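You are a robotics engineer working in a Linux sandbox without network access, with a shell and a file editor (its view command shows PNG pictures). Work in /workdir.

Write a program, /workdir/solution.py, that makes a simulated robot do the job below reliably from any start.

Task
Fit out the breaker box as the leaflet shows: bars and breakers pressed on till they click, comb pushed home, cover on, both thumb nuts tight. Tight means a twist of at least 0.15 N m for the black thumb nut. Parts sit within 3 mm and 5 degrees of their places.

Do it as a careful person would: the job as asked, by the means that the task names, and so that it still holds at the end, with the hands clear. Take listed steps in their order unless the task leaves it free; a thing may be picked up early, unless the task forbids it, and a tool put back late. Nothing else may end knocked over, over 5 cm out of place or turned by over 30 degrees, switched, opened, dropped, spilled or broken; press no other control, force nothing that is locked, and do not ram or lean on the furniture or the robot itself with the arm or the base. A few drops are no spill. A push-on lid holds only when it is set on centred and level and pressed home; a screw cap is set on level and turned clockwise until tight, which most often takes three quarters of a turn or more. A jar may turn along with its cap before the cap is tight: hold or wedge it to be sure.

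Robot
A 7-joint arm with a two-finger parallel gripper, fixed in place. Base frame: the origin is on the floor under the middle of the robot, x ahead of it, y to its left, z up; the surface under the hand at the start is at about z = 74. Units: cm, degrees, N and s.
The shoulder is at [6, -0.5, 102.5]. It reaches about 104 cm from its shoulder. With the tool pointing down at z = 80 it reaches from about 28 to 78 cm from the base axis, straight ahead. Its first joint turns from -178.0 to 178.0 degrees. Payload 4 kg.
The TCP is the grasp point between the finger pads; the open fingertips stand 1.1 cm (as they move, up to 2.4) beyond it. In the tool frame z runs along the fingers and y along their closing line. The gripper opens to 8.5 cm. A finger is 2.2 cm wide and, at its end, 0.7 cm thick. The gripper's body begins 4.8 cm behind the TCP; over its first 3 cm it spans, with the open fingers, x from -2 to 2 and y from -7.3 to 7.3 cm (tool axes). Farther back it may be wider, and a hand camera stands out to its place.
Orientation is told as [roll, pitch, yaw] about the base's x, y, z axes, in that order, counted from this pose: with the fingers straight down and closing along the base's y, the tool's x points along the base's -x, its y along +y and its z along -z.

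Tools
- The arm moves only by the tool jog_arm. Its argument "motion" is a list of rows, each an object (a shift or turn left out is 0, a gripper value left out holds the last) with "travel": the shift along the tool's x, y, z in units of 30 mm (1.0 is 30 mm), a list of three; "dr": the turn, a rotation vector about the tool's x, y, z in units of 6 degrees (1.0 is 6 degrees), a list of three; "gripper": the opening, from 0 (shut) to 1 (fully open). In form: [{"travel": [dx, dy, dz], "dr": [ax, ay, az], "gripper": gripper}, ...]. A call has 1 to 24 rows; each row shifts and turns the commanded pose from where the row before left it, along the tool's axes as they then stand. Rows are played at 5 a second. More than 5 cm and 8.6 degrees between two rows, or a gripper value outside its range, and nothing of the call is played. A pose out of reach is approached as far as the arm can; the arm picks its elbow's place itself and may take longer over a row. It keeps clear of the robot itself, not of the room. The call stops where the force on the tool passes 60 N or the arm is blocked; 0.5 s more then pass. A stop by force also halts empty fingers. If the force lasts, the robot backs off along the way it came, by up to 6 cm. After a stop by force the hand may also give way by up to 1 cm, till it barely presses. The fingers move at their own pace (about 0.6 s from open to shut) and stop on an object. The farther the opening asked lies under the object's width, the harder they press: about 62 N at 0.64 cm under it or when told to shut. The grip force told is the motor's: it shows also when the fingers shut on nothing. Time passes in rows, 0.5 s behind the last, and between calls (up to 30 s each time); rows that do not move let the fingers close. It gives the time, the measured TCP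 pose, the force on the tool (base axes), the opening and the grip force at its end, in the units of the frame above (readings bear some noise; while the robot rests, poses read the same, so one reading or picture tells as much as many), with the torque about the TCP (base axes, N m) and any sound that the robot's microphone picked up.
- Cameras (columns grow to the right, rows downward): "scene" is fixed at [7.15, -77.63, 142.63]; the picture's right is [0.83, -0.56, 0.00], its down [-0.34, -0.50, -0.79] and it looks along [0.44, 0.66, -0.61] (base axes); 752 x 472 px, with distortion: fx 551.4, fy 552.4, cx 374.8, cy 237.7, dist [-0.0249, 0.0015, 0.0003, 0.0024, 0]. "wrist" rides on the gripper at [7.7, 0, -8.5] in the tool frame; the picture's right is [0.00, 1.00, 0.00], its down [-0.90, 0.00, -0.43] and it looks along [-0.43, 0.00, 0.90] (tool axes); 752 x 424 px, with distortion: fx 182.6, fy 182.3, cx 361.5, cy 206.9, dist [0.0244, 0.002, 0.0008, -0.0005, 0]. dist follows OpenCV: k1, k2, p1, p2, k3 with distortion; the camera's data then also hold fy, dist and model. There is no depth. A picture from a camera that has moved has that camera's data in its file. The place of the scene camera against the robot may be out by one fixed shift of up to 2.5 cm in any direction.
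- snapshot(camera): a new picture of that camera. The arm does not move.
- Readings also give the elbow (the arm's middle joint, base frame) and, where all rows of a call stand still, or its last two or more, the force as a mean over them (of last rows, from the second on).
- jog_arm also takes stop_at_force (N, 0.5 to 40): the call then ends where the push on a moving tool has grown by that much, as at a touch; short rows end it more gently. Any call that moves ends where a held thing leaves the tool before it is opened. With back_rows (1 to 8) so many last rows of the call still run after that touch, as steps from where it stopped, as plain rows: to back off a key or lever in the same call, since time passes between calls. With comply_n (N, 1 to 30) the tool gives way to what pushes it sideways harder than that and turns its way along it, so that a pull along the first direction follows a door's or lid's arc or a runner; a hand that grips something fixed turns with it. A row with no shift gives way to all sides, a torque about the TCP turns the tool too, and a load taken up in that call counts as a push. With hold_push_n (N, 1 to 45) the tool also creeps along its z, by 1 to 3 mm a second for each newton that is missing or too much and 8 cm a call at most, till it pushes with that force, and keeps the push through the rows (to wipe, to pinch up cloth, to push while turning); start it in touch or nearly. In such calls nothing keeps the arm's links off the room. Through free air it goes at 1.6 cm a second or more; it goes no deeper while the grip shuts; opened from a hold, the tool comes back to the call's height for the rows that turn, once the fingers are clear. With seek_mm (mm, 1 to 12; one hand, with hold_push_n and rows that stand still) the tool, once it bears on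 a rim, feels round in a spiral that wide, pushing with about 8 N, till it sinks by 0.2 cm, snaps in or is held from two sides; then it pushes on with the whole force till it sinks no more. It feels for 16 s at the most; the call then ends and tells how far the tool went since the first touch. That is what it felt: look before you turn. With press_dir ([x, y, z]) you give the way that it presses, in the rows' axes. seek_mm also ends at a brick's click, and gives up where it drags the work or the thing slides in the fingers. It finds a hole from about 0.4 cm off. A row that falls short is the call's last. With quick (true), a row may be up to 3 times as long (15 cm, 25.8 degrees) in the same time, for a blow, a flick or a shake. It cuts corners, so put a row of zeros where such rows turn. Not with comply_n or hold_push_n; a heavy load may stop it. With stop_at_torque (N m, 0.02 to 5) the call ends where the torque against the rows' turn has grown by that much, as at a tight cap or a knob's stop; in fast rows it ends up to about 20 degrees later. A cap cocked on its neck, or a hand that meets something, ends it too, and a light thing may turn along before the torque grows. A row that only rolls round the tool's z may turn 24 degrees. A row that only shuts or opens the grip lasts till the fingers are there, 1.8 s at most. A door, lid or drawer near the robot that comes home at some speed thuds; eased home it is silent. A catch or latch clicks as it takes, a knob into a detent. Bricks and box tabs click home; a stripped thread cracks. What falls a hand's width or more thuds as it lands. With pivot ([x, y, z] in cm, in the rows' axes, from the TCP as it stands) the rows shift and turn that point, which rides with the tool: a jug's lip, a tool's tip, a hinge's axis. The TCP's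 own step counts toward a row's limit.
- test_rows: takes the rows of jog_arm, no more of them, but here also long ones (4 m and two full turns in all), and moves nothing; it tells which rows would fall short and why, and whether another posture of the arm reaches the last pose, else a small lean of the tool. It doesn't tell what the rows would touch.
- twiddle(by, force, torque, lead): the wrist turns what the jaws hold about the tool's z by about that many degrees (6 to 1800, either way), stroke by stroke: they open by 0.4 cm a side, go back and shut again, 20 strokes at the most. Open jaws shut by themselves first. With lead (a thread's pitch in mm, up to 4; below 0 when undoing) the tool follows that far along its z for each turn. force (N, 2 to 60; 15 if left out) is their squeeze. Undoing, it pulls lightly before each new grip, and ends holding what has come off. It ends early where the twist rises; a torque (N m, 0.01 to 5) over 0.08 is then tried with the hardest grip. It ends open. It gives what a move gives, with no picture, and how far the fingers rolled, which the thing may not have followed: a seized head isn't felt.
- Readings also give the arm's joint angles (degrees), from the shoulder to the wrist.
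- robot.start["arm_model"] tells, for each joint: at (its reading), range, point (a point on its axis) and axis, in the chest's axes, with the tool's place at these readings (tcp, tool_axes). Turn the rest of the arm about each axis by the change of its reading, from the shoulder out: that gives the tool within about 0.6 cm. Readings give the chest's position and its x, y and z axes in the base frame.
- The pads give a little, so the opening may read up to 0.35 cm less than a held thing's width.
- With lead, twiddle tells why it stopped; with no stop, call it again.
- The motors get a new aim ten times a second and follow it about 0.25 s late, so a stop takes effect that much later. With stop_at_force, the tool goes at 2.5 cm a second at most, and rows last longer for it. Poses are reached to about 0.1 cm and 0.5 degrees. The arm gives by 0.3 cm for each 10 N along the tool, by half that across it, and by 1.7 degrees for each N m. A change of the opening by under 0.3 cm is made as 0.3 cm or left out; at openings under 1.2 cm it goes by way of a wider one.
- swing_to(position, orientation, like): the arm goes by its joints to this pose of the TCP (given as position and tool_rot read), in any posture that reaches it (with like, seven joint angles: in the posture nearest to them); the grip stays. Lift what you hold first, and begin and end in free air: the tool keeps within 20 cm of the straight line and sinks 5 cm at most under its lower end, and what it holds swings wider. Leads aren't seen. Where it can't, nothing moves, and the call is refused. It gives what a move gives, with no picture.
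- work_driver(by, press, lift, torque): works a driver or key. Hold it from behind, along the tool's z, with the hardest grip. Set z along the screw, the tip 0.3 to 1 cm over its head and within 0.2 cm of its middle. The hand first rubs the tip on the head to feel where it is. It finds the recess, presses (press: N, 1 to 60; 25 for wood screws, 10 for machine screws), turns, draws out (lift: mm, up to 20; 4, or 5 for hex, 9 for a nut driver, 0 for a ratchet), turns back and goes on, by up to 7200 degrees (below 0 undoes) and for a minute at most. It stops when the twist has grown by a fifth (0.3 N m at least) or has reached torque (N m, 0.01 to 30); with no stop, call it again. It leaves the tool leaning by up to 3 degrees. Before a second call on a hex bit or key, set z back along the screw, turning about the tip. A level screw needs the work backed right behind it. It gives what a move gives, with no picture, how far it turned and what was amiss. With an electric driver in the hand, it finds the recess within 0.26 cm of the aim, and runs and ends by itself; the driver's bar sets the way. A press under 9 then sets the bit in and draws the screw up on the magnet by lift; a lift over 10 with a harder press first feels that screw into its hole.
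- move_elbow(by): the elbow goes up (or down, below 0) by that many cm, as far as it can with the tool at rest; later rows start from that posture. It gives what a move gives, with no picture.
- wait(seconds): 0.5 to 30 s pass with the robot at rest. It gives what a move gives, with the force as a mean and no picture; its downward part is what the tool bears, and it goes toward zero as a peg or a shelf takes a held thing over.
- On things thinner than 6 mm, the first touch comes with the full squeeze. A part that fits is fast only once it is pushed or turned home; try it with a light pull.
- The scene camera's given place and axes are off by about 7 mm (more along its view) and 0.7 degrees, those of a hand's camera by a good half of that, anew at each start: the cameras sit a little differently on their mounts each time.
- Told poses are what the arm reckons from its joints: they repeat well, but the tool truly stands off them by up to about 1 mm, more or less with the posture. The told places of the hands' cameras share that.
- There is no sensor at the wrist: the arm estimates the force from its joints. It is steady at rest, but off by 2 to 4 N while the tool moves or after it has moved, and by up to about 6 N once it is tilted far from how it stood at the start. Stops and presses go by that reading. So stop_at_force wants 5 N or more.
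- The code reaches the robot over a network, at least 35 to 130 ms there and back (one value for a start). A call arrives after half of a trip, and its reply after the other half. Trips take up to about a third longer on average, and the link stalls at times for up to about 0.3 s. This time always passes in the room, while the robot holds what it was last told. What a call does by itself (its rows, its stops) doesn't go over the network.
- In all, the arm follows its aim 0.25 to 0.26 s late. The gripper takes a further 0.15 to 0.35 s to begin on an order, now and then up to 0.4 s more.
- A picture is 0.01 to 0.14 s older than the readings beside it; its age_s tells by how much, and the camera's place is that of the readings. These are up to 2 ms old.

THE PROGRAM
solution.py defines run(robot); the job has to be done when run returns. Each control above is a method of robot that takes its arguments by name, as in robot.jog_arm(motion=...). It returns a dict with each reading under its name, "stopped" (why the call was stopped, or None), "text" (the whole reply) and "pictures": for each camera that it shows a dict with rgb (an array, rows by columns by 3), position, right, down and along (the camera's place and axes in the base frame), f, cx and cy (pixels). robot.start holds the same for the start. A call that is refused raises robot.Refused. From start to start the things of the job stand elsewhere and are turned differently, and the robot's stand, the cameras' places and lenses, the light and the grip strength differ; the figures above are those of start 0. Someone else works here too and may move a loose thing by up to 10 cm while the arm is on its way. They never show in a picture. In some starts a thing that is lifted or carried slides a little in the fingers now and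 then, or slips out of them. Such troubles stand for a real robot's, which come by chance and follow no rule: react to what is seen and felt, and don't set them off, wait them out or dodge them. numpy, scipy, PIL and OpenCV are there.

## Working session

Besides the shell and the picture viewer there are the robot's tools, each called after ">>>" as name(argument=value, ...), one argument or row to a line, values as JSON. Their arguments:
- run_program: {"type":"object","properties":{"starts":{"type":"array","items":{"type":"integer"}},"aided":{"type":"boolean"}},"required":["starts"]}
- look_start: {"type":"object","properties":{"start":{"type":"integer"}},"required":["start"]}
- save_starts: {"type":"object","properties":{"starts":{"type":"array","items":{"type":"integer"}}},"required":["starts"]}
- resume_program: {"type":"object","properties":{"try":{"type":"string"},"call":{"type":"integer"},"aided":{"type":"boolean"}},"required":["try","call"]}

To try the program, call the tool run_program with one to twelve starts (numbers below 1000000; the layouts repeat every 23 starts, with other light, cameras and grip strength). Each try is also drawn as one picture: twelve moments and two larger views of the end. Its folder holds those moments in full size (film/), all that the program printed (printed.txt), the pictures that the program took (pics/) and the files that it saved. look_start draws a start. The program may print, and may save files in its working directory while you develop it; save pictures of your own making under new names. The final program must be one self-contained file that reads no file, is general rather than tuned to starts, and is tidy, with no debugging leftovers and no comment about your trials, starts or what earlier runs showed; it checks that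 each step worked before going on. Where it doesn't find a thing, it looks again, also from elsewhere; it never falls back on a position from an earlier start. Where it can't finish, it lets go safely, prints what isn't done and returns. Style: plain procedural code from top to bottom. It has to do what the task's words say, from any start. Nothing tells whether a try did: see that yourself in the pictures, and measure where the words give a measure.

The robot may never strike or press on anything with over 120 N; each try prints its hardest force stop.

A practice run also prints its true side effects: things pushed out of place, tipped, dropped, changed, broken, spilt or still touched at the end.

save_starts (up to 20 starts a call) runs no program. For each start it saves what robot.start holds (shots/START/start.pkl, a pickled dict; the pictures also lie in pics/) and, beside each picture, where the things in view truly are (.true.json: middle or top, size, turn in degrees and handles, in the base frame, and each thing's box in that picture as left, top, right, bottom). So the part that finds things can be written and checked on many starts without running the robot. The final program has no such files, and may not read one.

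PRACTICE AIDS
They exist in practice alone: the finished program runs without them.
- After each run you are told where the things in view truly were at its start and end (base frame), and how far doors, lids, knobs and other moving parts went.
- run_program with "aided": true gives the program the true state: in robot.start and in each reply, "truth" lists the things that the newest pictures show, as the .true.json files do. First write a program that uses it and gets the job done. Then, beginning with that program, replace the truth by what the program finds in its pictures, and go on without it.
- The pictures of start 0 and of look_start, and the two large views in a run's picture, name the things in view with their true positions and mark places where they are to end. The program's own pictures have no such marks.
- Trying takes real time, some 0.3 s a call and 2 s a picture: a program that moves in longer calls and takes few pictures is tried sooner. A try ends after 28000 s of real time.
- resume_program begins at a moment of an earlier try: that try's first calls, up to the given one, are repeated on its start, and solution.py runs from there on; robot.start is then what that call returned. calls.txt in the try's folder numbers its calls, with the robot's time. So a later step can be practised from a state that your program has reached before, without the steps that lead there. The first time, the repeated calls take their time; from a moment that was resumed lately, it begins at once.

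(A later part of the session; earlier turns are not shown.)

```bash
cd /workdir; cat src/32_fit.py src/34_find.py
```

```text
def bodies_but(*names):
    return [(SOLIDS[name], pose) for name, pose in world['poses'].items() if name not in names]


def edge_equations(view, name, pose, reach):
    """Misfits of a thing's edges in a picture, their weights, and how they change with its pose and the camera's."""
    edges = expected_edges(view, SOLIDS[name], pose, bodies_but(name))
    if not len(edges['points']):
        return np.zeros(0), np.zeros(0), np.zeros(0), np.zeros((0, 12))
    misfit, strength = find_edges(view, edges, reach)
    points = edges['points']
    gradient = ((project(view, points[:, None] + 0.01 * np.eye(3)) - edges['pixels'][:, None])
                * edges['across'][:, None]).sum(2) * 100
    rates = []
    for sign, axes in ((1, pose), (-1, view['told'] @ world['mount'])):
        along = sign * gradient @ axes[:3, :3]
        rates += [along, np.radians(np.cross(apply(inverse(axes), points), along))]
    plainness = np.clip(np.linalg.norm(edges['contrast'], axis=1), 0.4, 1) * edges['clearness']
    return misfit, np.clip(strength / 0.5, 0, 1) * (strength > 0.08), plainness, np.hstack(rates)


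def fit(poses, views, reaches, slack=ON_TABLE, axes=np.eye(3), calibrate=False):
    """Refines poses by the edges in the views. slack: how far shifts and turns about the given axes may go."""
    poses, size = dict(poses), 6 * len(poses) + 6
    prior, gone = np.zeros((size, size)), np.zeros(size)
    for k, pose in enumerate(poses.values()):
        own = np.kron(np.eye(2), axes.T @ pose[:3, :3]) / np.array(slack)[:, None]
        prior[6 * k:6 * k + 6, 6 * k:6 * k + 6] = own.T @ own
    prior[-6:, -6:] = np.diag(np.array([0.25] * 3 + [0.4] * 3) ** -2.0) * (1 if calibrate else 1e12)
    for reach in reaches:
        misfits, weights, rates = [], [], []
        for k, (name, pose) in enumerate(poses.items()):
            for view in views:
                misfit, weight, plainness, rate = edge_equations(view, name, pose, reach)
                wide = np.zeros((len(rate), size))
                wide[:, 6 * k:6 * k + 6], wide[:, -6:] = rate[:, :6], rate[:, 6:]
                misfits.append(misfit), weights.append(weight * np.sqrt(plainness)), rates.append(wide)
        misfit, weight, rate = np.concatenate(misfits), np.concatenate(weights), np.vstack(rates)
        step = np.zeros(size)
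        for softness in (1, 0.6, 0.4, 0.3, 0.3):
            trust = weight / (1 + ((misfit - rate @ step) / (softness * reach)) ** 2)
            step = np.linalg.solve((rate.T * trust) @ rate + prior, (rate.T * trust) @ misfit - prior @ gone)
        gone += step
        poses = {name: pose @ nudge(step[6 * k:6 * k + 6]) for k, (name, pose) in enumerate(poses.items())}
        world['mount'] = world['mount'] @ nudge(step[-6:])
    return poses


def edge_shares(name, pose, views):
    """The share of a thing's expected edges that the views show: over all of them, and over those across
    the direction where it is least; and the number of those edges."""
    misfit, weight, plainness, rate = (np.concatenate(part) for part in zip(
        *[edge_equations(view, name, pose, 2) for view in views]))
    shown, ways = plainness * np.minimum(2 * weight, 1) * np.exp(-0.5 * misfit ** 2), unit(rate[:, :3])
    shares = np.linalg.solve((ways.T * plainness) @ ways + np.eye(3), (ways.T * shown) @ ways + 0.4 * np.eye(3))
    return shown.sum() / (plainness.sum() + 2), np.linalg.eigvals(shares).real.min(), len(misfit)


def support(name, pose, views):
    """The share of a thing's expected edges that the views show, and the number of those edges."""
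    return edge_shares(name, pose, views)[::2]


def refine(name, pose, views, enough):
    """A thing's pose, support and count of edges: where it is thought to be, unless it fits clearly better nearby."""
    held = name == world['held']
    axes = world['tcp'][:3, :3] if held else np.eye(3)
    first = fit({name: pose}, views, (4, 3, 2, 2), FIRM_IN_HAND if held else ON_TABLE, axes)[name]
    options = [(first, *support(name, first, views))]
    shifts = 0.45 * (np.mgrid[-1:2, 0:1, 0:4] if held else np.mgrid[-1:2, -1:2, 0:1]).reshape(3, -1).T
    for degrees in (0, 8, -8):
        if max(option[1] for option in options) > enough:
            break
        for shift in shifts:
            start = frame(pose[:3, 3] + axes @ shift, turn(axes[:, 1 if held else 2], degrees) @ pose[:3, :3])
            other = fit({name: start}, views, (4, 3, 2, 2), LOOSE_IN_HAND if held else ON_TABLE, axes)[name]
            quality, edges = support(name, other, views)
            if quality > max(options[0][1] + 0.08, 0.4) and edges > 0.7 * options[0][2]:
                options.append((other, quality, edges))
    return max(options, key=lambda option: option[1])


# ---------------------------------------------------------------- finding things

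def tones(colours):
    """Colours on a scale where differences in brightness and in hue count about alike."""
    logs = np.log(colours + 0.15)
    return np.stack([logs.mean(-1), 1.5 * (logs[..., 0] - logs[..., 1]), 1.5 * (logs[..., 2] - logs[..., 1])], -1)


def table_grid(low, high, cell=CELL):
    xs, ys = np.arange(low[0], high[0], cell), np.arange(low[1], high[1], cell)
    return np.stack(np.meshgrid(xs, ys, [TABLE_Z], indexing='ij'), -1)[:, :, 0]


def top_view(views, grid):
    """The tones at a grid of points, each mostly from the pictures that look straightest down on it."""
    total, weights = 1e-16 * np.ones(3), 1e-16
    for view in views:
        pixels, rays = project(view, grid), eye(view) - grid
        weight = (sample(view['free'], pixels) * rays[..., 2] ** 4 / (rays ** 2).sum(-1) ** 4)[..., None]
        total, weights = total + weight * sample(view['image'], pixels), weights + weight
    return tones(total / weights).astype(np.float32)


def from_above(name, pose, points):
    """The points moved up or down onto a thing or the table, and the paints there."""
    origin = np.array([0, 0, TABLE_Z + 1e4])
    depth, owner, paint, _ = cast(origin, points * [1, 1, 0] - 1e4 * Z, [(SOLIDS[name], pose)])
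    return np.c_[points[:, :2], TABLE_Z + np.round(1e4 * (1 - np.where(owner == 0, depth, 1)), 1)], paint


def template(name, rotation):
    """A resting thing from above: points with their tones, and pairs of points across edges with their contrasts."""
    pose = resting(name, rotation)
    wanted = tones(PAINTS * np.where(np.arange(len(PAINTS)) == TABLE, 0.75, 1)[:, None]).astype(np.float32)
    draw = np.random.default_rng(0)
    half = apply(pose, corners(SOLIDS[name]).reshape(-1, 3))[:, :2].max(0) + 0.9
    points, paint = from_above(name, pose, table_grid(-half, half).reshape(-1, 3))
    if name != 'base':
        points[paint == TABLE, 2] = np.percentile(points[paint != TABLE, 2], 70, method='nearest')
    share = np.bincount(paint)[paint] ** -0.3
    shaded = ('grey' in name or 'black' in name) and rotation[2, 2] > 0.9   # hardly stands out from its own shadow
    share *= (paint != TABLE) | (not shaded)
    chosen = draw.choice(len(points), 120, p=share / share.sum())
    edge, ways = outline(SOLIDS[name], np.zeros(3), 0.2)
    edge, across = apply(pose, edge), np.cross(ways @ rotation.T, Z)
    (one, first), (other, second) = (from_above(name, pose, edge + s * across) for s in (0.3, -0.3))
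    one[:, 2] = other[:, 2] = np.maximum(one[:, 2], other[:, 2])
    contrast = wanted[first] - wanted[second]
    plain = (np.abs(one[:, 2] - edge[:, 2]) < 0.1) & (np.linalg.norm(contrast, axis=1) > 0.2)
    plain &= (first != TABLE) & (second != TABLE) | (not shaded)
    pairs = draw.choice(np.flatnonzero(plain), 100)
    return np.vstack([points[chosen], one[pairs], other[pairs]]), wanted[paint[chosen]], unit(contrast[pairs])


def resemblance(seen, wanted):
    """1 where rows of tones equal those wanted but for their brightness, 0 for bare table."""
    light = seen[..., 0].mean(-1), wanted[:, 0].mean()
    count = len(wanted)
    both = seen.reshape(seen.shape[:-2] + (-1,)) @ wanted.ravel() - count * light[0] * light[1]
    power = np.einsum('...ij,...ij', seen, seen) + (wanted ** 2).sum() - count * (light[0] ** 2 + light[1] ** 2)
    return 2 * both / power - 0.4 * np.maximum(np.abs(light[0] - light[1]) - 0.25, 0)


def candidates(name, rest, views, low, high):
    """Poses between low and high where the colours suit a thing that rests this way, with scores, the best first."""
    radius = np.linalg.norm(np.ptp(corners(SOLIDS[name]), axis=(0, 1))) / 2
    rim, stride = int((radius + 2) / CELL), 3 if radius > 9 else 2
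    cells = table_grid(low - rim * CELL, high + rim * CELL)
    columns = cells.shape[1]
    spots = np.arange(cells.size // 3).reshape(cells.shape[:2])[rim:-rim:stride, rim:-rim:stride].ravel()
    cells = cells.reshape(-1, 3)
    taken = height_maps(name)[0][map_cells(cells)] > TABLE_Z + 0.5
    box = apply(resting(name, rest), corners(SOLIDS[name]).reshape(-1, 3))
    footprint = np.mgrid[-1:2, -1:2, 0:1].reshape(3, -1).T * (box.max(0) - 0.6)
    points, wanted, contrast = template(name, rest)
    levels, layer = np.unique(points[:, 2], return_inverse=True)
    maps = np.concatenate([top_view(views, cells + (z - TABLE_Z) * Z) for z in levels])
    around = (np.arange(-1, 2)[:, None] * columns + np.arange(-1, 2)).ravel()
    found = []
    for yaw in range(0, 1 if 'nut' in name else 360, 5 if radius > 9 else 10):
        offsets, under = (np.round(where @ turn(Z, yaw).T / CELL).astype(int) @ [columns, 1, 0] for where in (points, footprint))
        offsets += layer * len(cells)
        free = spots[~taken[spots[:, None] + under].any(1)]
        if not len(free):
            continue
        rough = resemblance(maps.take(free[:, None] + offsets[:40], 0), wanted[:40])
        best = np.unique(free[np.argsort(rough)[-90:], None] + around)
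        area, one, other = np.split(maps.take(best[:, None] + offsets, 0), (len(wanted), -len(contrast)), 1)
        steps = np.einsum('nij,ij->ni', one - other, contrast)
        scores = 0.4 * resemblance(area, wanted) + 0.6 * (steps / (np.abs(steps) + 0.12)).mean(1)
        found += [(scores[k], yaw, cells[best[k], :2]) for k in np.argsort(scores)[-200:]]
    distinct = []
    for score, yaw, spot in sorted(found, key=lambda entry: -entry[0])[:4000]:
        if len(distinct) < 8 and all(np.hypot(*(spot - other[2])) > 0.15 * radius + 0.5
                                     or abs(wrap(yaw - other[1])) > 25 for other in distinct):
            distinct.append((score, yaw, spot))
    return [(score, resting(name, turn(Z, yaw) @ rest, *spot)) for score, yaw, spot in distinct]


def nearest_views(views, point, count):
    return sorted(views, key=lambda view: np.linalg.norm(eye(view) - point) + 99 * (1 - sample(view['free'], project(view, point))))[:count]


def right_way_round(name, pose, views):
    """The pose or its half turn: whichever has the lever, the teeth or the label where the views show it."""
    if name == 'base' or 'bar' in name or 'nut' in name:
        return pose
    both = [pose, pose @ frame(rotation=turn(Z, 180))]
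    if pose[2, 2] < 0.9:
        return max(both, key=lambda pose: support(name, pose, views)[0])
    solids = SOLIDS[name]
    marks = solids[1:2] if name == 'cover' else solids[1:] if name == 'comb' else solids[7:8]
    spread = np.mgrid[0.15:0.9:0.1, 0.15:0.9:0.1, 1:2].reshape(3, -1).T[:, None]
    points = (marks[:, 0:6:2] + spread * (marks[:, 1:6:2] - marks[:, 0:6:2])).reshape(-1, 3)
    contrast = tones(PAINTS[int(marks[0, 6])]) - tones(PAINTS[TABLE if name == 'comb' else int(solids[0, 6])])
    return max(both, key=lambda pose: top_view(views, apply(pose, points)).mean(0) @ contrast)


def colour_evidence(name, pose, views):
    """From 1 to -1: whether the views show a thing's colours at a pose, or those of what would be behind it."""
    points, votes = apply(pose, surface(SOLIDS[name], 0.45)), [[0.0]]
    points += 0.1 * (middle_of(name, pose) - points)
    for view in views:
        pixels, rays = project(view, points), points - eye(view)
        _, owner, paint, _ = cast(eye(view), rays, [(SOLIDS[name], pose)] + bodies_but(name))
        behind = cast(eye(view), rays, bodies_but(name))[2]
        seen = tones(sample(view['image'], pixels))
        own, other = ((((seen - tones(shade)) * [0.6, 1, 1]) ** 2).sum(1) for shade in (PAINTS[paint], 0.85 * PAINTS[behind]))
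        votes.append(((other - own) / (other + own + 0.05))[(owner == 0) & (sample(view['free'], pixels) > 0.99)])
    return np.concatenate(votes).mean()


def belief(name, pose, views):
    """A thing's support by edges, cut down where the colours speak against it."""
    return np.mean(edge_shares(name, pose, views)[:2]) * np.clip(1 + 1.5 * colour_evidence(name, pose, views), 0, 1)


def find(name, views, low, high):
    """Searches the views for a thing on the table between low and high; returns its support and its pose."""
    results = []
    for kind, rest in enumerate(RESTS[name]):
        for rank, (score, pose) in enumerate(candidates(name, rest, views, low, high)):
            score -= 0.22 * (kind > (0 if name == 'comb' or 'breaker' in name else 1 if 'bar' in name else 2))
            if results and max(result[0] for result in results) > score + (0.5 if rank else 0.85):
                break
            near = nearest_views(views, pose[:3, 3], 3)
            pose = fit({name: pose}, near, (5, 3, 2))[name]
            results.append((score + support(name, pose, near)[0], pose))
    if not results:
        return 0.0, None
    pose = max(results, key=lambda result: result[0])[1]
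    near = nearest_views(views, pose[:3, 3], 3)
    pose = refine(name, pose, near, 0.65)[0]
    pose = fit({name: right_way_round(name, pose, near[:2])}, near, (2, 2))[name]
    return belief(name, pose, near), pose


def find_strip(views):
    """The x of the table's front edge and of the foot of the leaflet stands."""
    grid = table_grid((28, -55), (95, 55))
    seen = top_view(views, grid)
    shown = sum(sample(view['free'], project(view, grid)) for view in views) > 0
    step = (seen[3:] - seen[:-3]) * (shown[3:] & shown[:-3])[..., None]
    warmer = step[..., 1] - step[..., 2]
    xs = grid[:-3, 0, 0] + 1.5 * CELL
    front = xs[np.clip(step[..., 0] - warmer, -0.6, 0.6).mean(1).argmax()]
    foot = np.clip(step[..., 0] + warmer, -0.2, 0.2).mean(1) * (xs > front + 18)
    return front, xs[np.argmax(foot > 0.75 * foot.max())]
```

```bash
cd /workdir; cat src/36_fallen.py src/40_arm.py
```

```text
# ---------------------------------------------------------------- finding fallen things

def within(solids, points):
    """Whether each of the points lies in one of the solids."""
    boxed = ((points[:, None] > solids[:, 0:6:2]) & (points[:, None] < solids[:, 1:6:2])).all(2)
    radial = np.linalg.norm(points[:, None, :2] - (solids[:, 0:4:2] + solids[:, 1:4:2]) / 2, axis=2)
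    return (boxed & ((solids[:, 7] == 0) | (radial < (solids[:, 1] - solids[:, 0]) / 2))).any(1)


def probes(name):
    """Random points about a thing's middle: on its outer edges, each with the edge's direction and the
    normals of the two faces that meet there, and within it, each with its paint."""
    solids, draw, middle = MODELS[name], np.random.default_rng(0), middle_of(name, np.eye(4))
    points, ways = outline(solids, np.zeros(3), 0.1)
    first = np.where(np.abs(ways[:, 2:]) > 0.5, X, np.cross(ways, Z))
    second = np.cross(ways, first)
    signs = np.array([(1, 1), (1, -1), (-1, 1), (-1, -1)])
    filled = np.array([within(solids, points - 0.02 * (a * first + b * second)) for a, b in signs])
    signs = signs[filled.argmax(0)]
    edges = np.stack([points - middle, ways, signs[:, :1] * first, signs[:, 1:] * second], 1)[filled.sum(0) == 1]
    axis = np.abs(edges[:, 1]).argmax(1)
    share = np.bincount(axis)[axis] ** -0.5
    cloud = draw.uniform(solids[:, 0:6:2].min(0) + 0.15, solids[:, 1:6:2].max(0) - 0.15, (3000, 3))
    cloud = cloud[within(solids, cloud)][:60]
    paints = solids[np.argmax([within(solid[None], cloud) for solid in solids], 0), 6].astype(int)
    return edges[draw.choice(len(edges), 120, False, share / share.sum())], cloud - middle, paints


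def clues(name, view, grid):
    """A view as seen on a grid on the table: its edges that no known thing accounts for, in three
    sharpnesses and eight directions, and how well each paint suits it."""
    pixels, origin = project(view, grid), eye(view)
    shown = sample(view['free'], pixels)
    seen = cv2.GaussianBlur(tones(sample(view['image'], pixels)).astype(np.float32), (0, 0), 0.8)
    _, owner, paint, normal = cast(origin, (grid - origin)[::2, ::2].reshape(-1, 3), bodies_but(name))
    known = np.c_[owner, paint, normal].reshape(*grid[::2, ::2].shape[:2], 5).astype(np.float32)
    known = cv2.resize(known, grid.shape[1::-1], interpolation=cv2.INTER_NEAREST)
    known[..., 0] += 50 * (grid[..., 0] < world['front']) + 100 * (grid[..., 0] > world['foot'])
    explained = cv2.morphologyEx(known, cv2.MORPH_GRADIENT, np.ones((3, 3))).max(2) > 0.1
    trust = np.where(explained, 0.25, 1) * cv2.erode(shown, np.ones((5, 5)))
    slopes = np.array(np.gradient(seen * [1, 1.5, 1.5], axis=(0, 1)))
    normals = np.array([turn(Z, 22.5 * k)[:2, 1] for k in range(8)])
    strength = np.linalg.norm(np.tensordot(normals, slopes, 1), axis=-1).astype(np.float32)
    edges = []
    for k, (nx, ny) in enumerate(normals):
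        end = np.round([3 * nx, -3 * ny]).astype(int)
        stroke = cv2.line(np.zeros((7, 7), np.float32), (3 + end).tolist(), (3 - end).tolist(), 1)
        ridge = cv2.filter2D(strength[k] - strength[k - 4], -1, stroke / stroke.sum())
        ridge = np.maximum(ridge - np.maximum(cv2.morphologyEx(ridge, cv2.MORPH_OPEN, np.ones((7, 7))), 0), 0)
        ridge = trust * ridge / (ridge + 0.02)
        wide = [cv2.GaussianBlur(cv2.dilate(ridge, np.ones((size, size))), (0, 0), 0.4 * size + 0.4) for size in (5, 3, 1)]
        edges.append([each - 0.7 * cv2.blur(each, (41, 41)) for each in wide])
    off = seen - tones(PAINTS)[:, None, None]
    leeway = 0.15 + 0.3 * np.linalg.norm(tones(PAINTS)[:, 1:], axis=1)[:, None, None]
    misfit = (np.maximum(np.abs(off[..., 0] + 0.15) - 0.45, 0) / 0.25) ** 2 + (off[..., 1:] ** 2).sum(-1) / leeway ** 2
    colours = (2 / (1 + misfit) - 1) * shown * (known[..., 1] != np.arange(len(PAINTS))[:, None, None])
    return np.array(edges, np.float32).swapaxes(0, 1), colours.astype(np.float32)


def clue_scores(middles, rotations, marks, sights, grid, heights, level, share):
    """How well the clues suit a thing at many poses, less what it would sink into other things."""
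    edges, cloud, paints = (part[:int(len(part) * share)] for part in marks)
    points, ways, first, second, inner = (
        np.einsum('nij,kj->ink', rotations.astype(np.float32), part.astype(np.float32), optimize=True)
        for part in (*edges.swapaxes(0, 1), cloud))
    total = 0
    for origin, edge_maps, colour_maps in sights:
        start = (middles - origin).T[..., None].astype(np.float32)
        rays, spots = points + start, []
        for ray in (rays, inner + start):
            spot = ray[:2] * (np.float32((TABLE_Z - origin[2]) / FINE_CELL) / ray[2])
            spot += np.float32((origin - grid[0, 0])[:2, None, None] / FINE_CELL + 0.5)
            spots.append([np.clip(spot[k].astype(np.int32), 0, grid.shape[k] - 1) for k in (0, 1)])
        way = ways[:2] - rays[:2] * (ways[2] / rays[2])
        direction = (np.arctan2(way[1], way[0]) * np.float32(8 / np.pi) + np.float32(16.5)).astype(np.int32) % 8
        facing = [(normal * rays).sum(0) < 0 for normal in (first, second)]
        weight = np.minimum(np.hypot(*way), 1) * ((facing[0] | facing[1]) - np.float32(0.5) * (facing[0] & facing[1]))
        total = total + (weight * edge_maps[level][direction, spots[0][0], spots[0][1]]).sum(1) / (weight.sum(1) + 0.1)
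        total = total + 0.5 * colour_maps[paints, spots[1][0], spots[1][1]].mean(1)
    placed = middles[:, None].astype(np.float32) + np.moveaxis(points, 0, 2)
    gaps = placed[..., 2] - heights[map_cells(placed)]
    return total / len(sights) - 0.3 * np.clip(-gaps - 0.3, 0, 1).mean(1) - 0.1 * np.maximum(gaps.min(1) - 1, 0)


def best_and_varied(scores, middles, rotations, count):
    """The indices of the best poses, with no more than a twentieth of them about one spot and with one side up."""
    order = np.argsort(-scores)
    kinds = (middles[order, :2] // 4) @ (10, 10000) + np.c_[rotations[order, 2], -rotations[order, 2]].argmax(1)
    grouped = np.argsort(kinds, kind='stable')
    rank = np.arange(len(kinds)) - np.searchsorted(kinds[grouped], kinds[grouped])
    return order[np.sort(grouped[rank < count / 20])][:count]


def fallen_hints(name, views, last):
    """Scores and likely poses of a thing that fell from its last pose: many are drawn at random, and the best are bred."""
    draw, marks, heights, count = np.random.default_rng(world['plans']), probes(name), height_maps(name)[0], 200000
    centre = middle_of(name, last) * [1, 1, 0]
    grid = table_grid(centre[:2] - 26, centre[:2] + 26, FINE_CELL)
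    scene = marks, [(eye(view), *clues(name, view, grid)) for view in views], grid, heights
    rests = [turn(X, angle) for angle in (0, 0, 90, 180, 270)] + [turn(Y, angle) for angle in (90, 90, -90, -90)]
    rests, spreads = (rests[:1], [0.1]) if name == 'cover' else (rests, [0, 0.2, 0.5])
    rests = np.array([turn(Z, yaw) @ rest for rest in rests for yaw in range(0, 360, 3)] + [last[:3, :3]] * 100)
    tips = Rotation.from_rotvec(draw.normal(0, 1, (count, 3)) * draw.choice(spreads, (count, 1)))
    rotations = tips.as_matrix() @ draw.choice(rests, count)
    middles = centre + draw.normal(0, 1, (count, 3)) * draw.choice([2, 5, 8], (count, 1)) * [1, 1, 0]
    scores = np.zeros(count)
    for part in np.array_split(np.arange(count), count // 2000):
        points = middles[part, None] + marks[0][:40, 0] @ rotations[part].swapaxes(1, 2)
        lowest, highest = TABLE_Z - points[..., 2].min(1), (heights[map_cells(points)] - points[..., 2]).max(1)
        middles[part, 2] = lowest + np.clip(draw.uniform(-0.3, 1.6, len(part)), 0, 1) * np.maximum(highest - lowest, 0)
        scores[part] = clue_scores(middles[part], rotations[part], *scene, 0, 0.4)
    radius = np.linalg.norm(marks[0][:, 0], axis=1).max()
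    for level, keep, reach, rounds in ((0, 2000, 0.6, 12), (0, 600, 0.4, 25), (1, 300, 0.25, 30), (2, 160, 0.12, 30)):
        best = best_and_varied(scores, middles, rotations, keep)
        middles, rotations = middles[best], rotations[best]
        scores = clue_scores(middles, rotations, *scene, level, 1)
        for _ in range(rounds):
            steps = draw.normal(0, reach, (2, len(best), 3)) * (draw.random((2, len(best), 3)) < 0.5)
            tried = middles + steps[0], Rotation.from_rotvec(1.5 * steps[1] / radius).as_matrix() @ rotations
            new = clue_scores(*tried, *scene, level, 1)
            better = new > scores
            middles[better], rotations[better], scores[better] = tried[0][better], tried[1][better], new[better]
    hints = []
    for k in best_and_varied(scores, middles, rotations, 40):
        pose = frame(middles[k], rotations[k]) @ frame(-middle_of(name, np.eye(4)))
        if not any(alike(pose, other, 1, 20) for _, other in hints):
            hints.append((scores[k], pose))
    return hints


def laid_flat(name, pose):
    """The pose on the table, on the side that is nearest to being its lowest."""
    up = max([*pose[:3, :3].T, *-pose[:3, :3].T], key=lambda axis: axis[2])
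    level = turn(unit(np.cross(up, Z)), np.degrees(np.arccos(min(up[2], 1))))
    return resting(name, level @ pose[:3, :3], *middle_of(name, pose)[:2])


def settle(name, hints, views):
    """Fits each hint (a score, a pose and a slack) to the views; returns the pose that then suits them best."""
    results = []
    for score, pose, slack in hints:
        pose = fit({name: pose}, views, (4, 3, 3, 2, 2), slack)[name]
        results.append((score + sum(edge_shares(name, pose, views)[:2]) + 0.5 * colour_evidence(name, pose, views), pose))
    return max(results, key=lambda result: result[0])[1]


def find_fallen(name, views, last):
    """Like find, for a thing that may lie in any way, on or against other things, near its last pose."""
    views = nearest_views(views, middle_of(name, last), 3)
    pose = settle(name, [(0.7 * score, hint, FALLEN) for score, hint in fallen_hints(name, views, last)], views)
    middle = frame(middle_of(name, np.eye(4)))
    flips = [pose @ middle @ frame(rotation=turn(Z, yaw) @ turn(X, roll)) @ inverse(middle)
             for yaw in (0, 180) for roll in range(0, 1 if name == 'cover' else 360, 90)]
    pose = settle(name, [(0, flip, FALLEN) for flip in flips] + [(0.15, laid_flat(name, flip), ON_TABLE) for flip in flips], views)
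    if 'nut' in name:
        pose = pose @ frame(rotation=turn(Z, heading(pose[2, :3]) - 90))
    elif pose[2, 2] > 0.9:
        pose = fit({name: right_way_round(name, pose, views[:2])}, views, (2, 2), FALLEN)[name]
    return belief(name, pose, views), pose


# ---------------------------------------------------------------- the arm

def take_readings(reply):
    world['tcp'] = frame(reply['position'], Rotation.from_euler('xyz', reply['tool_rot'], degrees=True).as_matrix() @ DOWN)
    world['force'] = np.array(reply['force'], float)
    world['width'] = reply['grip_width']
    world['joints'] = np.array(reply['joint angles'], float)
    world['sounds'] += str(reply.get('heard', ''))
    if world['held']:
        world['poses'][world['held']] = world['tcp'] @ world['in hand']


def rows_through(start, poses, step, angle):
    rows = []
    for pose in poses:
        distance, degrees = apart(start, pose)
        count = int(max(1, np.ceil(distance / step), np.ceil(degrees / angle)))
        shift, rotation = (pose[:3, 3] - start[:3, 3]) / count, start[:3, :3]
        spin = twist(rotation.T @ pose[:3, :3]) / count
        for _ in range(count):
            rows.append({'travel': (rotation.T @ shift / 3).tolist(), 'dr': (spin / 6).tolist()})
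            rotation = rotation @ Rotation.from_rotvec(spin, degrees=True).as_matrix()
        start = pose
    return rows


def move(poses, step=4.9, **options):
    """Moves the tool through the poses; returns why it ended early, or nothing."""
    rows = rows_through(world['aim'], poses, step, 8.4)
    for first in range(0, len(rows), 24):
        reply = world['robot'].jog_arm(motion=rows[first:first + 24], **options)
        take_readings(reply)
        reason = reply['stopped'] or next((key for key in reply if 'out of reach' in key), '')
        if reason:
            world['aim'] = world['tcp']
        if world['held'] and abs(world['width'] - world['held width']) > 0.6:
            world['aim'] = world['tcp']
            world['lost'].append(world['held'])
            set_fingers(world['held width'] + 0.7)
            raise Setback('it slipped out of the fingers')
        if reason:
            return reason
    world['aim'] = poses[-1]
    if np.linalg.norm(world['force']) < 5:
        error = inverse(world['aim']) @ world['tcp']
        world['aim'] = world['aim'] @ nudge(0.3 * np.r_[error[:3, 3], twist(error[:3, :3])])
    return ''


def set_fingers(width):
    world['held'] = None
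    take_readings(world['robot'].jog_arm(motion=[{'gripper': float(np.clip(width / 8.5, 0, 1))}]))


def way_out(tool):
    """The shift that lifts the tool by 1 cm with its fingers sliding along what lies between them."""
    way = Z - tool[:3, 1] * tool[2, 1]
    return way / way[2]


def lower(pose, force=7, way=Z):
    """Goes down to a pose, slowly at the end, or to a touch; returns how far above the pose it stopped."""
    for _ in range(2):
        height = world['aim'][2, 3] - pose[2, 3]
        move([shifted(pose, rise * way) for rise in (2.4, 1.2, 0.9, 0.6, 0.3) if rise < height] + [pose], stop_at_force=force)
        if world['tcp'][2, 3] < pose[2, 3] + 1.3:
            break
    return world['tcp'][2, 3] - pose[2, 3]


def tool_pose(position, roll=0.0, lean=(0, 0, 0)):
    """The tool, pointing down but for its lean; at roll 0 its camera is on the side away from the robot."""
    flat = turn(Z, heading(position) + 180 + roll) @ DOWN
    return frame(position, Rotation.from_rotvec(lean, degrees=True).as_matrix() @ flat)


def roll_of(poses):
    side, axis = poses[..., :3, 0], poses[..., :3, 2]
    return wrap(heading(side + axis * side[..., 2:] / (1.000001 - axis[..., 2:])) - heading(poses[..., :3, 3]))


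def tilt_of(poses):
    return np.degrees(np.arccos(np.clip(-poses[..., 2, 2], -1, 1)))


def spare_reach(poses):
    """How far, in cm, poses stay inside the arm's stretch, fold and wrist bend."""
    upper, fore, hand = world['links']
    axis = poses[..., :3, 2]
    wrist = poses[..., :3, 3] - hand * axis
    line = wrist - world['shoulder'][2] * Z - world['shoulder'][0] * unit(wrist * [1, 1, 0])
    distance = np.linalg.norm(line, axis=-1)
    along = unit(line)
    cosine = np.clip((distance ** 2 + fore ** 2 - upper ** 2) / (2 * distance * fore), -1, 1)[..., None]
    forearm = along * cosine - unit(Z - along * along[..., 2:]) * np.sqrt(1 - cosine ** 2)
    bend = np.degrees(np.arccos(np.clip((forearm * axis).sum(-1), -1, 1)))
    return np.minimum(np.minimum(upper + fore - distance, distance - 26), (112 - bend) / 3)


def stand_gap(points):
    """How far points are in front of the leaflet stands, which lean back from their foot line."""
    rise = points[..., 2] - TABLE_Z
    lean = np.where(np.abs(points[..., 1] - world['middle stand']) < 17, 0.577 * rise, np.minimum(0.2 + 0.4 * rise, 4))
    return world['foot'] + lean + 99 * (rise > 29) - points[..., 0]


def bulk():
    """Points of the hand and of what it holds, in the tool's frame."""
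    points = surface(hand_solids(world['width']), 3)
    if world['held']:
        points = np.vstack([points, apply(world['in hand'], corners(SOLIDS[world['held']]).reshape(-1, 3))])
    return points


def above(pose, points):
    return shifted(pose, max(0, TRAVEL_Z - apply(pose, points)[:, 2].min()) * Z)


def in_the_clear(pose, points):
    """The pose, moved up and toward the robot till it is clear of the things and the stands and well within reach."""
    pose = above(pose, points)
    pose = shifted(pose, min(0, stand_gap(apply(pose, points)).min() - 2) * X)
    outward = unit(pose[:3, 3] * [1, 1, 0])
    tries = np.array([shifted(pose, -step * outward) for step in np.r_[0:25:0.5, 0:-20:-0.5]])
    return tries[np.minimum(spare_reach(tries), 2.5).argmax()]


def route(start, roll, target, points, count=0):
    """Poses that lead from start, which has the given roll, to target without rolling past the wrist's limit."""
    ends = [np.r_[pose[:3, 3], spin, unit(np.cross(-Z, pose[:3, 2])) * tilt_of(pose)]
            for pose, spin in ((start, roll), (target, roll_of(target)))]
    change = ends[1] - ends[0]
    count = count or int(max(np.linalg.norm(change[:3]) / 4.2, np.linalg.norm(change[3:]) / 7)) + 1
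    between = ends[0] + np.outer(np.arange(1, count) / count, change)
    if world['held'] and count > 3:
        between[:, 0] = np.maximum(between[:, 0], world['front'] + SAFE_DEPTH)
    return [in_the_clear(tool_pose(state[:3], state[3], state[4:]), points) for state in between] + [target]


def present_roll():
    roll = roll_of(world['aim'])
    return roll if abs(roll) < 135 else roll + 360 * round((world['joints'][4] + world['joints'][6] - roll) / 360)


def rise():
    pose = above(world['aim'], bulk())
    if pose[2, 3] > world['aim'][2, 3] + 0.3:
        move([pose], step=2)


def unwind():
    """Goes high up and swings to a posture with the elbow up and all joints far from their ends."""
    x, y, z = world['aim'][:3, 3]
    move([shifted(world['aim'], [min(0, 50 - x), 0, max(0, TABLE_Z + 28 - z)])])
    position = np.array([46, np.clip(y, -30, 30), TABLE_Z + 32])
    yaw = float(heading(position))
    take_readings(world['robot'].swing_to(position=position.tolist(), orientation=[0, 0, wrap(yaw + 180)],
                                          like=[yaw, 20, 0, 80, 0, 80, 0]))
    world['aim'] = world['tcp']


def travel(target):
    """Goes up, and then over the things to a pose that is itself above them."""
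    for _ in range(2):
        rise()
        if not move(route(world['aim'], present_roll(), target, bulk())) or apart(world['tcp'], target)[0] < 1:
            return
        rise()
        unwind()
    raise Setback('the arm was stopped on its way')


def within_reach(*poses):
    """Whether the arm can go from where it is down to each of the poses in turn."""
    points, start, roll, path = bulk(), world['aim'], present_roll(), []
    for pose in poses:
        hover = above(pose, points)
        path += route(start, roll, hover, points, 9) + [pose, hover]
        start, roll = hover, roll_of(hover)
    rows = rows_through(world['aim'], path[:-1], 200, 170)
    return 'would fall short' not in world['robot'].test_rows(motion=rows)
```

```bash
cd /workdir; cat src/50_look.py src/60_plan.py
```

```text
# ---------------------------------------------------------------- looking

def take_view():
    take_readings(world['robot'].wait(seconds=0.5))
    return make_view(world['robot'].snapshot(camera='wrist')['pictures']['wrist'])


def view_from(x, y, height, yaw=180, lean=0):
    """A view with the camera about this high over x, y."""
    rotation = turn(Y, -lean) @ turn(Z, yaw) @ DOWN
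    travel(in_the_clear(frame([x, y, TABLE_Z + height] - rotation @ CAMERA, rotation), bulk()))
    view = take_view()
    if world['held']:
        mask_out(view, SOLIDS[world['held']], world['poses'][world['held']])
    return view


def scan(ys, height):
    """Views along the strip of table in front of the stands."""
    ys = sorted(ys, reverse=bool(world['tcp'][1, 3] > np.mean(ys)))
    return [view_from(world['foot'] - 14, y, height, lean=13) for y in ys]


def identify(views, low, high, least, last):
    """Takes each lost thing that the views show well enough between y = low and high. One with a last pose may have fallen."""
    for name in [name for name in EASIEST_FIRST if name in world['lost']]:
        quality, pose = find(name, views, np.array([world['front'], low]), np.array([world['foot'], high]))
        if name in last and name != 'base':
            there = middle_of(name, last[name])[1]
            for y in [there] + [y for y in np.arange(low + 16, high - 15, 16) if abs(y - there) > 8 and quality < 0.6]:
                fallen = find_fallen(name, views, shifted(last[name], (y - there) * Y))
                if fallen[0] > max(quality + 0.06, least + 0.08):
                    quality, pose = fallen
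        if quality >= least and name == 'comb' and name in last and pose[2, 2] > 0.7:
            # Upside down it looks the same, so after a fall it is taken to be so and rolled by way of its back.
            if last[name][2, 3] > pose[2, 3] + 2.5 or last[name][2, 2] < -0.5:
                pose = pose @ frame(1.6 * Z, turn(Y, 180))
        if quality >= least:
            world['poses'][name] = pose
            world['lost'].remove(name)


def search():
    """Finds the lost things: near where they were, and then all along the table from several places.

    One that doesn't show and isn't needed yet keeps its last place till its turn comes.
    """
    last = {name: world['poses'].pop(name) for name in world['lost'] if name in world['poses']}
    if last:
        places = [middle_of(name, pose)[1] for name, pose in last.items()]
        low, high = min(places), max(places)
        identify(scan(np.linspace(low - 8, high + 8, 3 + int((high - low) / 12)), 29), low - 15, high + 15, 0.4, last)
    for first, height, least in ((-44, 29, 0.4), (-51, 25, 0.37), (-48, 33, 0.31)):
        if world['lost']:
            identify(scan(np.arange(first, 58, 15.5), height), -64, 64, least, last)
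    for name in [name for name in last if name in world['lost'] and name != world['part']]:
        world['poses'][name] = last[name]
        world['lost'].remove(name)
    if world['lost']:
        raise Stuck('not found: ' + ', '.join(world['lost']))


def calibrate(high, close):
    """Finds how the camera truly sits on the hand, from views of the base; True if they then all agree."""
    results = []
    for shift in sorted(np.mgrid[-1:2, -1:2, 0:1].reshape(3, -1).T, key=np.linalg.norm):
        world['mount'] = frame(0.8 * shift)
        poses = fit(world['poses'], high, (8, 4, 2))
        for reaches in ((12, 8, 4), (6, 3, 2, 2)):
            poses = fit(poses, high + close, reaches, calibrate=True)
        results.append((min(support('base', poses['base'], [view])[0] for view in close), world['mount'], poses))
        if results[-1][0] > 0.7:
            break
    agreement, world['mount'], world['poses'] = max(results, key=lambda result: result[0])
    return agreement > 0.55


def survey():
    """Finds the table's free strip, the base, the camera's place and all the parts."""
    unwind()
    for _ in range(3):
        high = [view_from(59, y, 44, lean=15) for y in sorted((-30, 0, 30), reverse=bool(world['tcp'][1, 3] > 0))]
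        world['front'], world['foot'] = find_strip(high)
        for view in high:
            balance(view)
        world.update({'poses': {}, 'lost': ['base']})
        identify(high, -50, 50, 0.28, {})
        search()
        x, world['middle stand'] = world['poses']['base'][:2, 3]
        close = [view_from(min(x, world['foot'] - 13), world['middle stand'], height, yaw)
                 for yaw, height in ((90, 31), (90, 21), (270, 21), (270, 31))]
        if calibrate(high, close):
            break
    world['lost'] = list(SEATS)
    search()


def look(*names):
    """Refines the poses of the held thing, the named ones and those nearby.

    Returns False if one was not where it had been; it has then been searched for.
    """
    view, poses, held = take_view(), world['poses'], world['held']
    if held:
        poses[held] = refine(held, poses[held], [view], 0 if 'nut' in held else 0.78)[0]
        world['in hand'] = inverse(world['tcp']) @ poses[held]
    for name, pose in list(poses.items()):
        if name != held and (name in names or np.hypot(*(pose - world['tcp'])[:2, 3]) < 18):
            fitted, quality, edges = refine(name, pose, [view], 0.45 if name not in names else 0.55 if name == 'base' else 0.7)
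            least = (0.42 if name in names else 0.25 * (edges > 60)) * 0.6 ** world['doubts'].get(name, 0)
            if quality < least:
                world['lost'].append(name)
                world['doubts'][name] = world['doubts'].get(name, 0) + 1
            elif name in names or quality > 0.6 and edges > 60:
                poses[name] = fitted
    if not world['lost']:
        return True
    search()
    return False


# ---------------------------------------------------------------- planning grasps

def grip_faces(name):
    """Where the pads may hold a thing: closing axis, box, leans about that axis, shifts along x, and how poor a hold it is."""
    slight, steep = [0, 15, -15, 25, -25], [35, 40, 45, 50, 55]
    if 'bar' in name:
        all_round = [quarter + lean for quarter in (0, 90, 180, 270) for lean in slight + steep]
        flanks = [side + lean for side in (0, 180) for lean in slight + [40, -40]]
        return [(1, block(-2.8, 2.8, -0.7, 0.7, 0.55, 1.4), slight, [0], 0),
                (0, block(-2.8, 2.8, -0.7, 0.7, 0, 1.4), all_round, [0], 0),
                (2, block(-2.8, 2.8, -0.7, 0.7, 0, 2.2), flanks, [0], 0),
                (1, block(-2.8, 2.8, -0.7, 0.7, 0.3, 1.4), [180, 160, 200, 140, 220], [0, 1.7, -1.7], 8),
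                (2, block(-2.8, 2.8, -0.4, 0.4, 0, 2.2), flanks, [1.7, -1.7], 8)]
    if 'nut' in name:
        return [(1, block(-1.24, 1.24, -1.24, 1.24, 0.1, 1.4), slight, [0], 0),
                (1, block(-1.24, 1.24, -1.24, 1.24, 0, 1.4), [45, 55, 90, 135, 180, -45, -55, -90, -135], [0], 8)]
    if name == 'comb':
        return [(1, block(-5.5, 5.5, -0.64, 0.64, 0.55, 1.6), slight, [0, 2.5, -2.5], 0),
                (1, block(-5.5, 5.5, -0.64, 0.64, 0.55, 1.6), slight + [40, -40], [4.3, -4.3], 12),
                (1, block(-5.5, 5.5, -0.64, 0.64, 0, 0.6), [180, 160, 200], [0, 2.5, -2.5, 4.3, -4.3], 8),
                (2, block(-5.5, 5.5, -0.6, 0.6, 0, 1.6), [0, 20, -20, 180, 160, 200], [0, 2.5, -2.5, 4.3, -4.3], 8)]
    if name == 'cover':
        return [(1, block(-4.45, 4.45, 3.15, 4.55, 4.3, 5.5), slight + [8, -8], [0, 1.5, -1.5, 3, -3], 0)]
    if name == 'base':
        return [(1, block(-8.2, 8.2, -1.75, 1.75, 0.8, 1.4), slight, [0], 0)]
    half, fan = MODELS[name][0, 1], np.arange(-105, 106, 15)
    sideways = [side * lean for side in (1, -1) for lean in steep + [65, 75, 90]]
    return [(1, block(-half, half, -2.25, 2.25, 4.5, 6.4), slight + sideways, [0.35 * (half < 1)], 0),
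            (0, block(-half, half, -2.25, 2.25, 4.9, 6.4), slight, [0], 0),
            (1, block(-0.45, 0.45, -2.25, 2.25, 4.5, 6.4), [60, 75, 90, 105, -60, -75, -90, -105], [0], 12),
            (0, block(-half, half, -4, 4, 0, 4.5), np.arange(0, 360, 22.5), [0], 12),
            (2, block(-0.45, 0.45, 2.4, 4.6, 0, 4.5), fan, [0], 12),
            (2, block(-0.45, 0.45, -4.6, -2.4, 0, 4.5), fan + 180, [0], 12)]


def grasps(name):
    """The tool's poses in a thing's frame, each with the width held and with what it costs to take and to mount the thing so."""
    found = []
    for axis, box, leans, shifts, handicap in grip_faces(name):
        low, high, closing = np.array(box[0:6:2]), np.array(box[1:6:2]), np.eye(3)[axis]
        width = high[axis] - low[axis]
        for lean in leans:
            way = turn(closing, lean) @ (-Y if axis == 2 else -Z)
            side = np.sign(way) * (np.abs(way) > 0.5) * (high - low < 4)
            if axis == 1 and abs(lean) < 120:
                side[2] = -1
            margin = 0.15 if abs(lean) < 30 else 0.22
            tip = (low + high) / 2 + side * ((high - low) / 2 - margin - 1.1 * np.sqrt(np.abs(1 - way ** 2)))
            for shift in shifts:
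                mounting = 0.3 * abs(lean) + abs(shift) if name in ('comb', 'cover') else 0 if lean == 0 else np.inf
                mounting += np.inf if handicap or axis != 1 else 0
                position = tip + shift * X * (side[0] == 0) - fingertip(width) * way
                for sign in (1, -1):
                    tool = frame(position, np.column_stack([np.cross(sign * closing, way), sign * closing, way]))
                    found += [{'tool': frame(rotation=turn(Z, spin)) @ tool, 'width': width, 'handicap': handicap, 'mounting': mounting}
                              for spin in range(0, 180 if 'nut' in name else 1, 30)]
    return found


def roll_touches():
    """Like grasps: the tool's poses with the open fingertips, between the teeth, on the edge of a toppled comb."""
    found = []
    for lying, point, edge, degrees in COMB_ROLLS:
        _, ahead, up = turn(X, lying)
        for sign in (1, -1):
            tool = frame(point + 1.1 * ahead + fingertip(2.9) * up, np.column_stack([sign * ahead, sign * X, -up]))
            found.append({'tool': tool, 'width': 1.7, 'handicap': 0, 'mounting': 0, 'roll': (point, edge, degrees)})
    return found


def askew(hold, pose, degrees):
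    """The grasp of a thing at a pose, picked up with the hand tipped so that one finger is lower than the other."""
    tip = fingertip(hold['width'])
    room = apply(pose @ hold['tool'], [(-1.1, 0, tip), (1.1, 0, tip)])[:, 2].min() - TABLE_Z - 0.1
    tool = hold['tool'] @ frame(min(0, max(room, 0) - (hold['width'] / 2 + 1.3) * np.sin(np.radians(abs(degrees)))) * Z)
    return dict(hold, tool=tool, pick=tool @ frame(tip * Z, turn(X, degrees)) @ frame(-tip * Z))


def map_cells(points):
    return np.clip(10 * points[..., 0], 0, 1199).astype(np.int32), np.clip(10 * points[..., 1] + 900, 0, 1799).astype(np.int32)


def height_maps(*ignored):
    """The heights of the table and the things in cells of 1 mm, with the things widened by a narrow and a wide margin."""
    heights = np.full((1200, 1800), TABLE_Z, np.float32)
    heights[:int(10 * world['front']) + 5] -= 4
    boxes = [box for solids, pose in bodies_but(*ignored) for box in apply(pose, corners(solids))]
    for box in sorted(boxes, key=lambda box: box[:, 2].max()):
        cv2.fillConvexPoly(heights, cv2.convexHull(np.column_stack(map_cells(box)[::-1])), box[:, 2].max())
    return [cv2.dilate(heights, np.ones((size, size))) for size in (3, 11)]


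def hold_costs(tools, holds, maps, lift=TRAVEL_Z - TABLE_Z, collision=np.inf, leeway=0):
    """How awkward it is to come down into tool poses, of which each row has one for each grasp.

    leeway: how far the hand may reach beyond the line of the stands' feet.
    """
    tilt, roll = tilt_of(tools), np.abs(roll_of(tools))
    reach = np.minimum(spare_reach(tools), spare_reach(frame(lift * Z) @ tools))
    slope = np.abs(tools[..., 2, 1])
    costs = tilt / 15 + np.maximum(roll - 110, 0) / 12 + 15 * (roll > 155) + 1.5 * np.maximum(4 - reach, 0)
    costs += 30 * slope * (slope > 0.3) + [hold.get('handicap', 0) for hold in holds]
    costs[(tilt > 57) | (slope > 0.72) | (reach < 0.6)] = np.inf
    for width in {hold['width'] for hold in holds}:
        shut, wide = hand_solids(width), hand_solids(min(width + 1.2, 8.5))
        fingers, body = surface(np.vstack([shut[:10], wide[:10]]), 0.75), surface(wide[10:], 1.5)
        for k in [k for k, hold in enumerate(holds) if hold['width'] == width]:
            for stride in (13, 1):
                rows = np.flatnonzero(np.isfinite(costs[:, k]))
                turned = tools[rows, k].astype(np.float32).transpose(0, 2, 1)
                near, far = (points[::stride].astype(np.float32) @ turned[:, :3, :3] + turned[:, 3:, :3] for points in (fingers, body))
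                tight, loose, bulky = ((points[..., 2] - heights[map_cells(points)]).min(1, initial=9)
                                       for points, heights in ((near, maps[0]), (near, maps[1]), (far, maps[1])))
                gap = np.minimum(stand_gap(near).min(1, initial=9), stand_gap(far).min(1, initial=9))
                costs[rows, k] += np.where((tight < 0.03) | (bulky < 0.4) | (gap < 0.3 - leeway), collision, 0)
                if stride == 1:
                    costs[rows, k] += 5 * (loose < 0.03) + 3 * np.maximum(1.4 - np.minimum(bulky, gap), 0)
    return costs


def free_places(name, rests, maps):
    """A sample of the poses where the thing could rest on the table with room round it."""
    draw = np.random.default_rng(world['plans'])
    spots = np.mgrid[world['front'] + 2:world['foot']:1.5, -56:56:1.5, 0:1].reshape(3, -1).T
    for blocked in world['blocked']:
        spots = spots[np.hypot(*(spots - blocked)[:, :2].T) > 6]
    places = []
    for rotation in [turn(Z, yaw) @ rest for rest in rests for yaw in range(0, 360, 15)]:
        box = corners(MODELS[name]).reshape(-1, 3)
        low, high = box.min(0) - 0.8, box.max(0) + 0.8
        pose = resting(name, rotation)
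        rim = apply(pose, surface(np.array([block(*np.c_[low, high].ravel())]), 1.2))
        rim = rim[rim[:, 2] < rim[:, 2].min() + 0.1] * [1, 1, 0]
        free = spots[(maps[1][map_cells(spots[:, None] + rim)] == TABLE_Z).all(1) & (spots[:, 0] + rim[:, 0].max() < world['foot'])]
        places += [shifted(pose, spot) for spot in draw.permutation(free)[:max(60 // len(rests), 20)]]
    return np.array(places).reshape(-1, 4, 4)


def edge_costs(places):
    """Places near the table's edge are worse: what slips there may fall to the floor."""
    return 0.7 * np.maximum(world['front'] + SAFE_DEPTH - places[:, 0, 3], 0)


def seats(name):
    """The thing's seat in the base's frame, in each turn that leaves it looking the same."""
    step = 30 if 'nut' in name else 180 if 'bar' in name else 360
    return [frame(SEATS[name], turn(Z, spin)) for spin in range(0, 360, step)]


def plan(name, ignored=(), away_from=None, leeway=0):
    """The next move of a thing: a grasp, and either its seat or a place on the table to take it anew.

    With away_from, the move that puts it out of the way of that other thing. None if there is no way.
    """
    world['plans'] += 1
    pose, holds, maps = world['poses'][name], grasps(name), height_maps(name, *ignored)
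    goals = np.array([world['poses']['base'] @ seat for seat in seats(name)])
    rests = RESTS[name][:1] if name in ('comb', 'cover') else RESTS[name]
    toppled = name == 'comb' and pose[2, 2] < 0.5
    if toppled:
        holds, goals, rests = [dict(hold, mounting=np.inf) for hold in holds] + roll_touches(), pose[None], RESTS[name]
    elif 'bar' not in name and pose[2, 2] < 0.7:
        rests = rests + [turn(X, 90), turn(X, -90)]
    tools = np.array([hold['tool'] for hold in holds])
    # A light thing may be taken with the fingers askew: it turns to them as they shut.
    picks = [[askew(hold, pose, degrees) for hold in holds] for degrees in (0, 13, -13)]
    here = hold_costs(pose @ np.array([[hold['pick'] for hold in row] for row in picks]), holds, maps, leeway=leeway)
    here[1:] += [np.inf if name == 'cover' or 'roll' in hold else 7 if hold['width'] < 2.6 else 25 for hold in holds]
    off_table = middle_of(name, pose)[2] > TABLE_Z + 1.25
    here += [np.inf if 'roll' in hold and (off_table or tilt_of(pose @ hold['tool']) > 15) else 0 for hold in holds]
    for missed in world['missed']:
        here += [[8 * np.allclose(hold['pick'], missed, atol=0.05) for hold in row] for row in picks]
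    holds, here = [picks[row][k] for k, row in enumerate(here.argmin(0))], here.min(0)
    ends = np.array([[hold['mounting'] for hold in holds]], float)
    if not toppled:
        ends = ends + hold_costs(goals[:, None] @ tools, holds, maps, TRAVEL_Z - goals[0, 2, 3], 0)
    ends -= min(ends.min(), 99)
    places, stage = np.zeros((0, 4, 4)), np.zeros((0, len(holds)))
    if away_from is not None or (here + ends).min() > 6:
        places = free_places(name, rests, maps)
        stage = 1.5 * hold_costs(places[:, None] @ tools, holds, maps) + edge_costs(places)[:, None]
    distance = np.linalg.norm(places[:, :2, 3] - pose[:2, 3], axis=1)
    rest = np.full(len(places), np.inf)
    for _ in range(3):
        onward = np.minimum(ends.min(0), (stage + rest[:, None]).min(0, initial=np.inf))
        rest = 10 + (stage + onward).min(1)
    if away_from is not None:
        ends += np.inf
        gap = np.linalg.norm(places[:, :2, 3] - middle_of(away_from, world['poses'][away_from])[:2], axis=1)
        rest += np.where(gap < (22 if away_from == 'base' else 14), np.inf, -0.3 * np.minimum(gap, 30))
    totals = here + np.vstack([ends, stage + (rest + 0.03 * distance)[:, None]])
    targets = np.concatenate([goals, places])
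    for _ in range(15):
        row, k = np.unravel_index(totals.argmin(), totals.shape)
        pick = pose @ holds[k]['pick']
        if not np.isfinite(totals[row, k]):
            break
        if not within_reach(pick):
            totals[:, k] = np.inf
        elif not within_reach(pick, targets[row] @ tools[k]):
            totals[np.abs(targets[:, :3, :3] - targets[row, :3, :3]).max((1, 2)) < 0.3, k] = np.inf
        else:
            return dict(holds[k], name=name, place=targets[row], seat=seats(name)[row] if row < len(goals) else None)
    return None


def plan_with_room(name):
    """The thing's next move or, where it is hemmed in, the move of a neighbour that makes room."""
    move_now = plan(name)
    middle = middle_of(name, world['poses'][name])
    loose = sorted((other for other in world['poses'] if other not in (name, 'base', 'cover')),
                   key=lambda other: np.hypot(*(middle_of(other, world['poses'][other]) - middle)[:2]))
    for group in [[other] for other in loose[:3]] + [loose[:2], loose[:4], loose]:
        if not move_now and group and plan(name, ignored=group):
            move_now = next(filter(None, (plan(other, away_from=name) for other in group)), None)
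    move_now = move_now or plan(name, leeway=4)
    if not move_now:
        raise Stuck('no way to take the ' + name)
    return move_now
```

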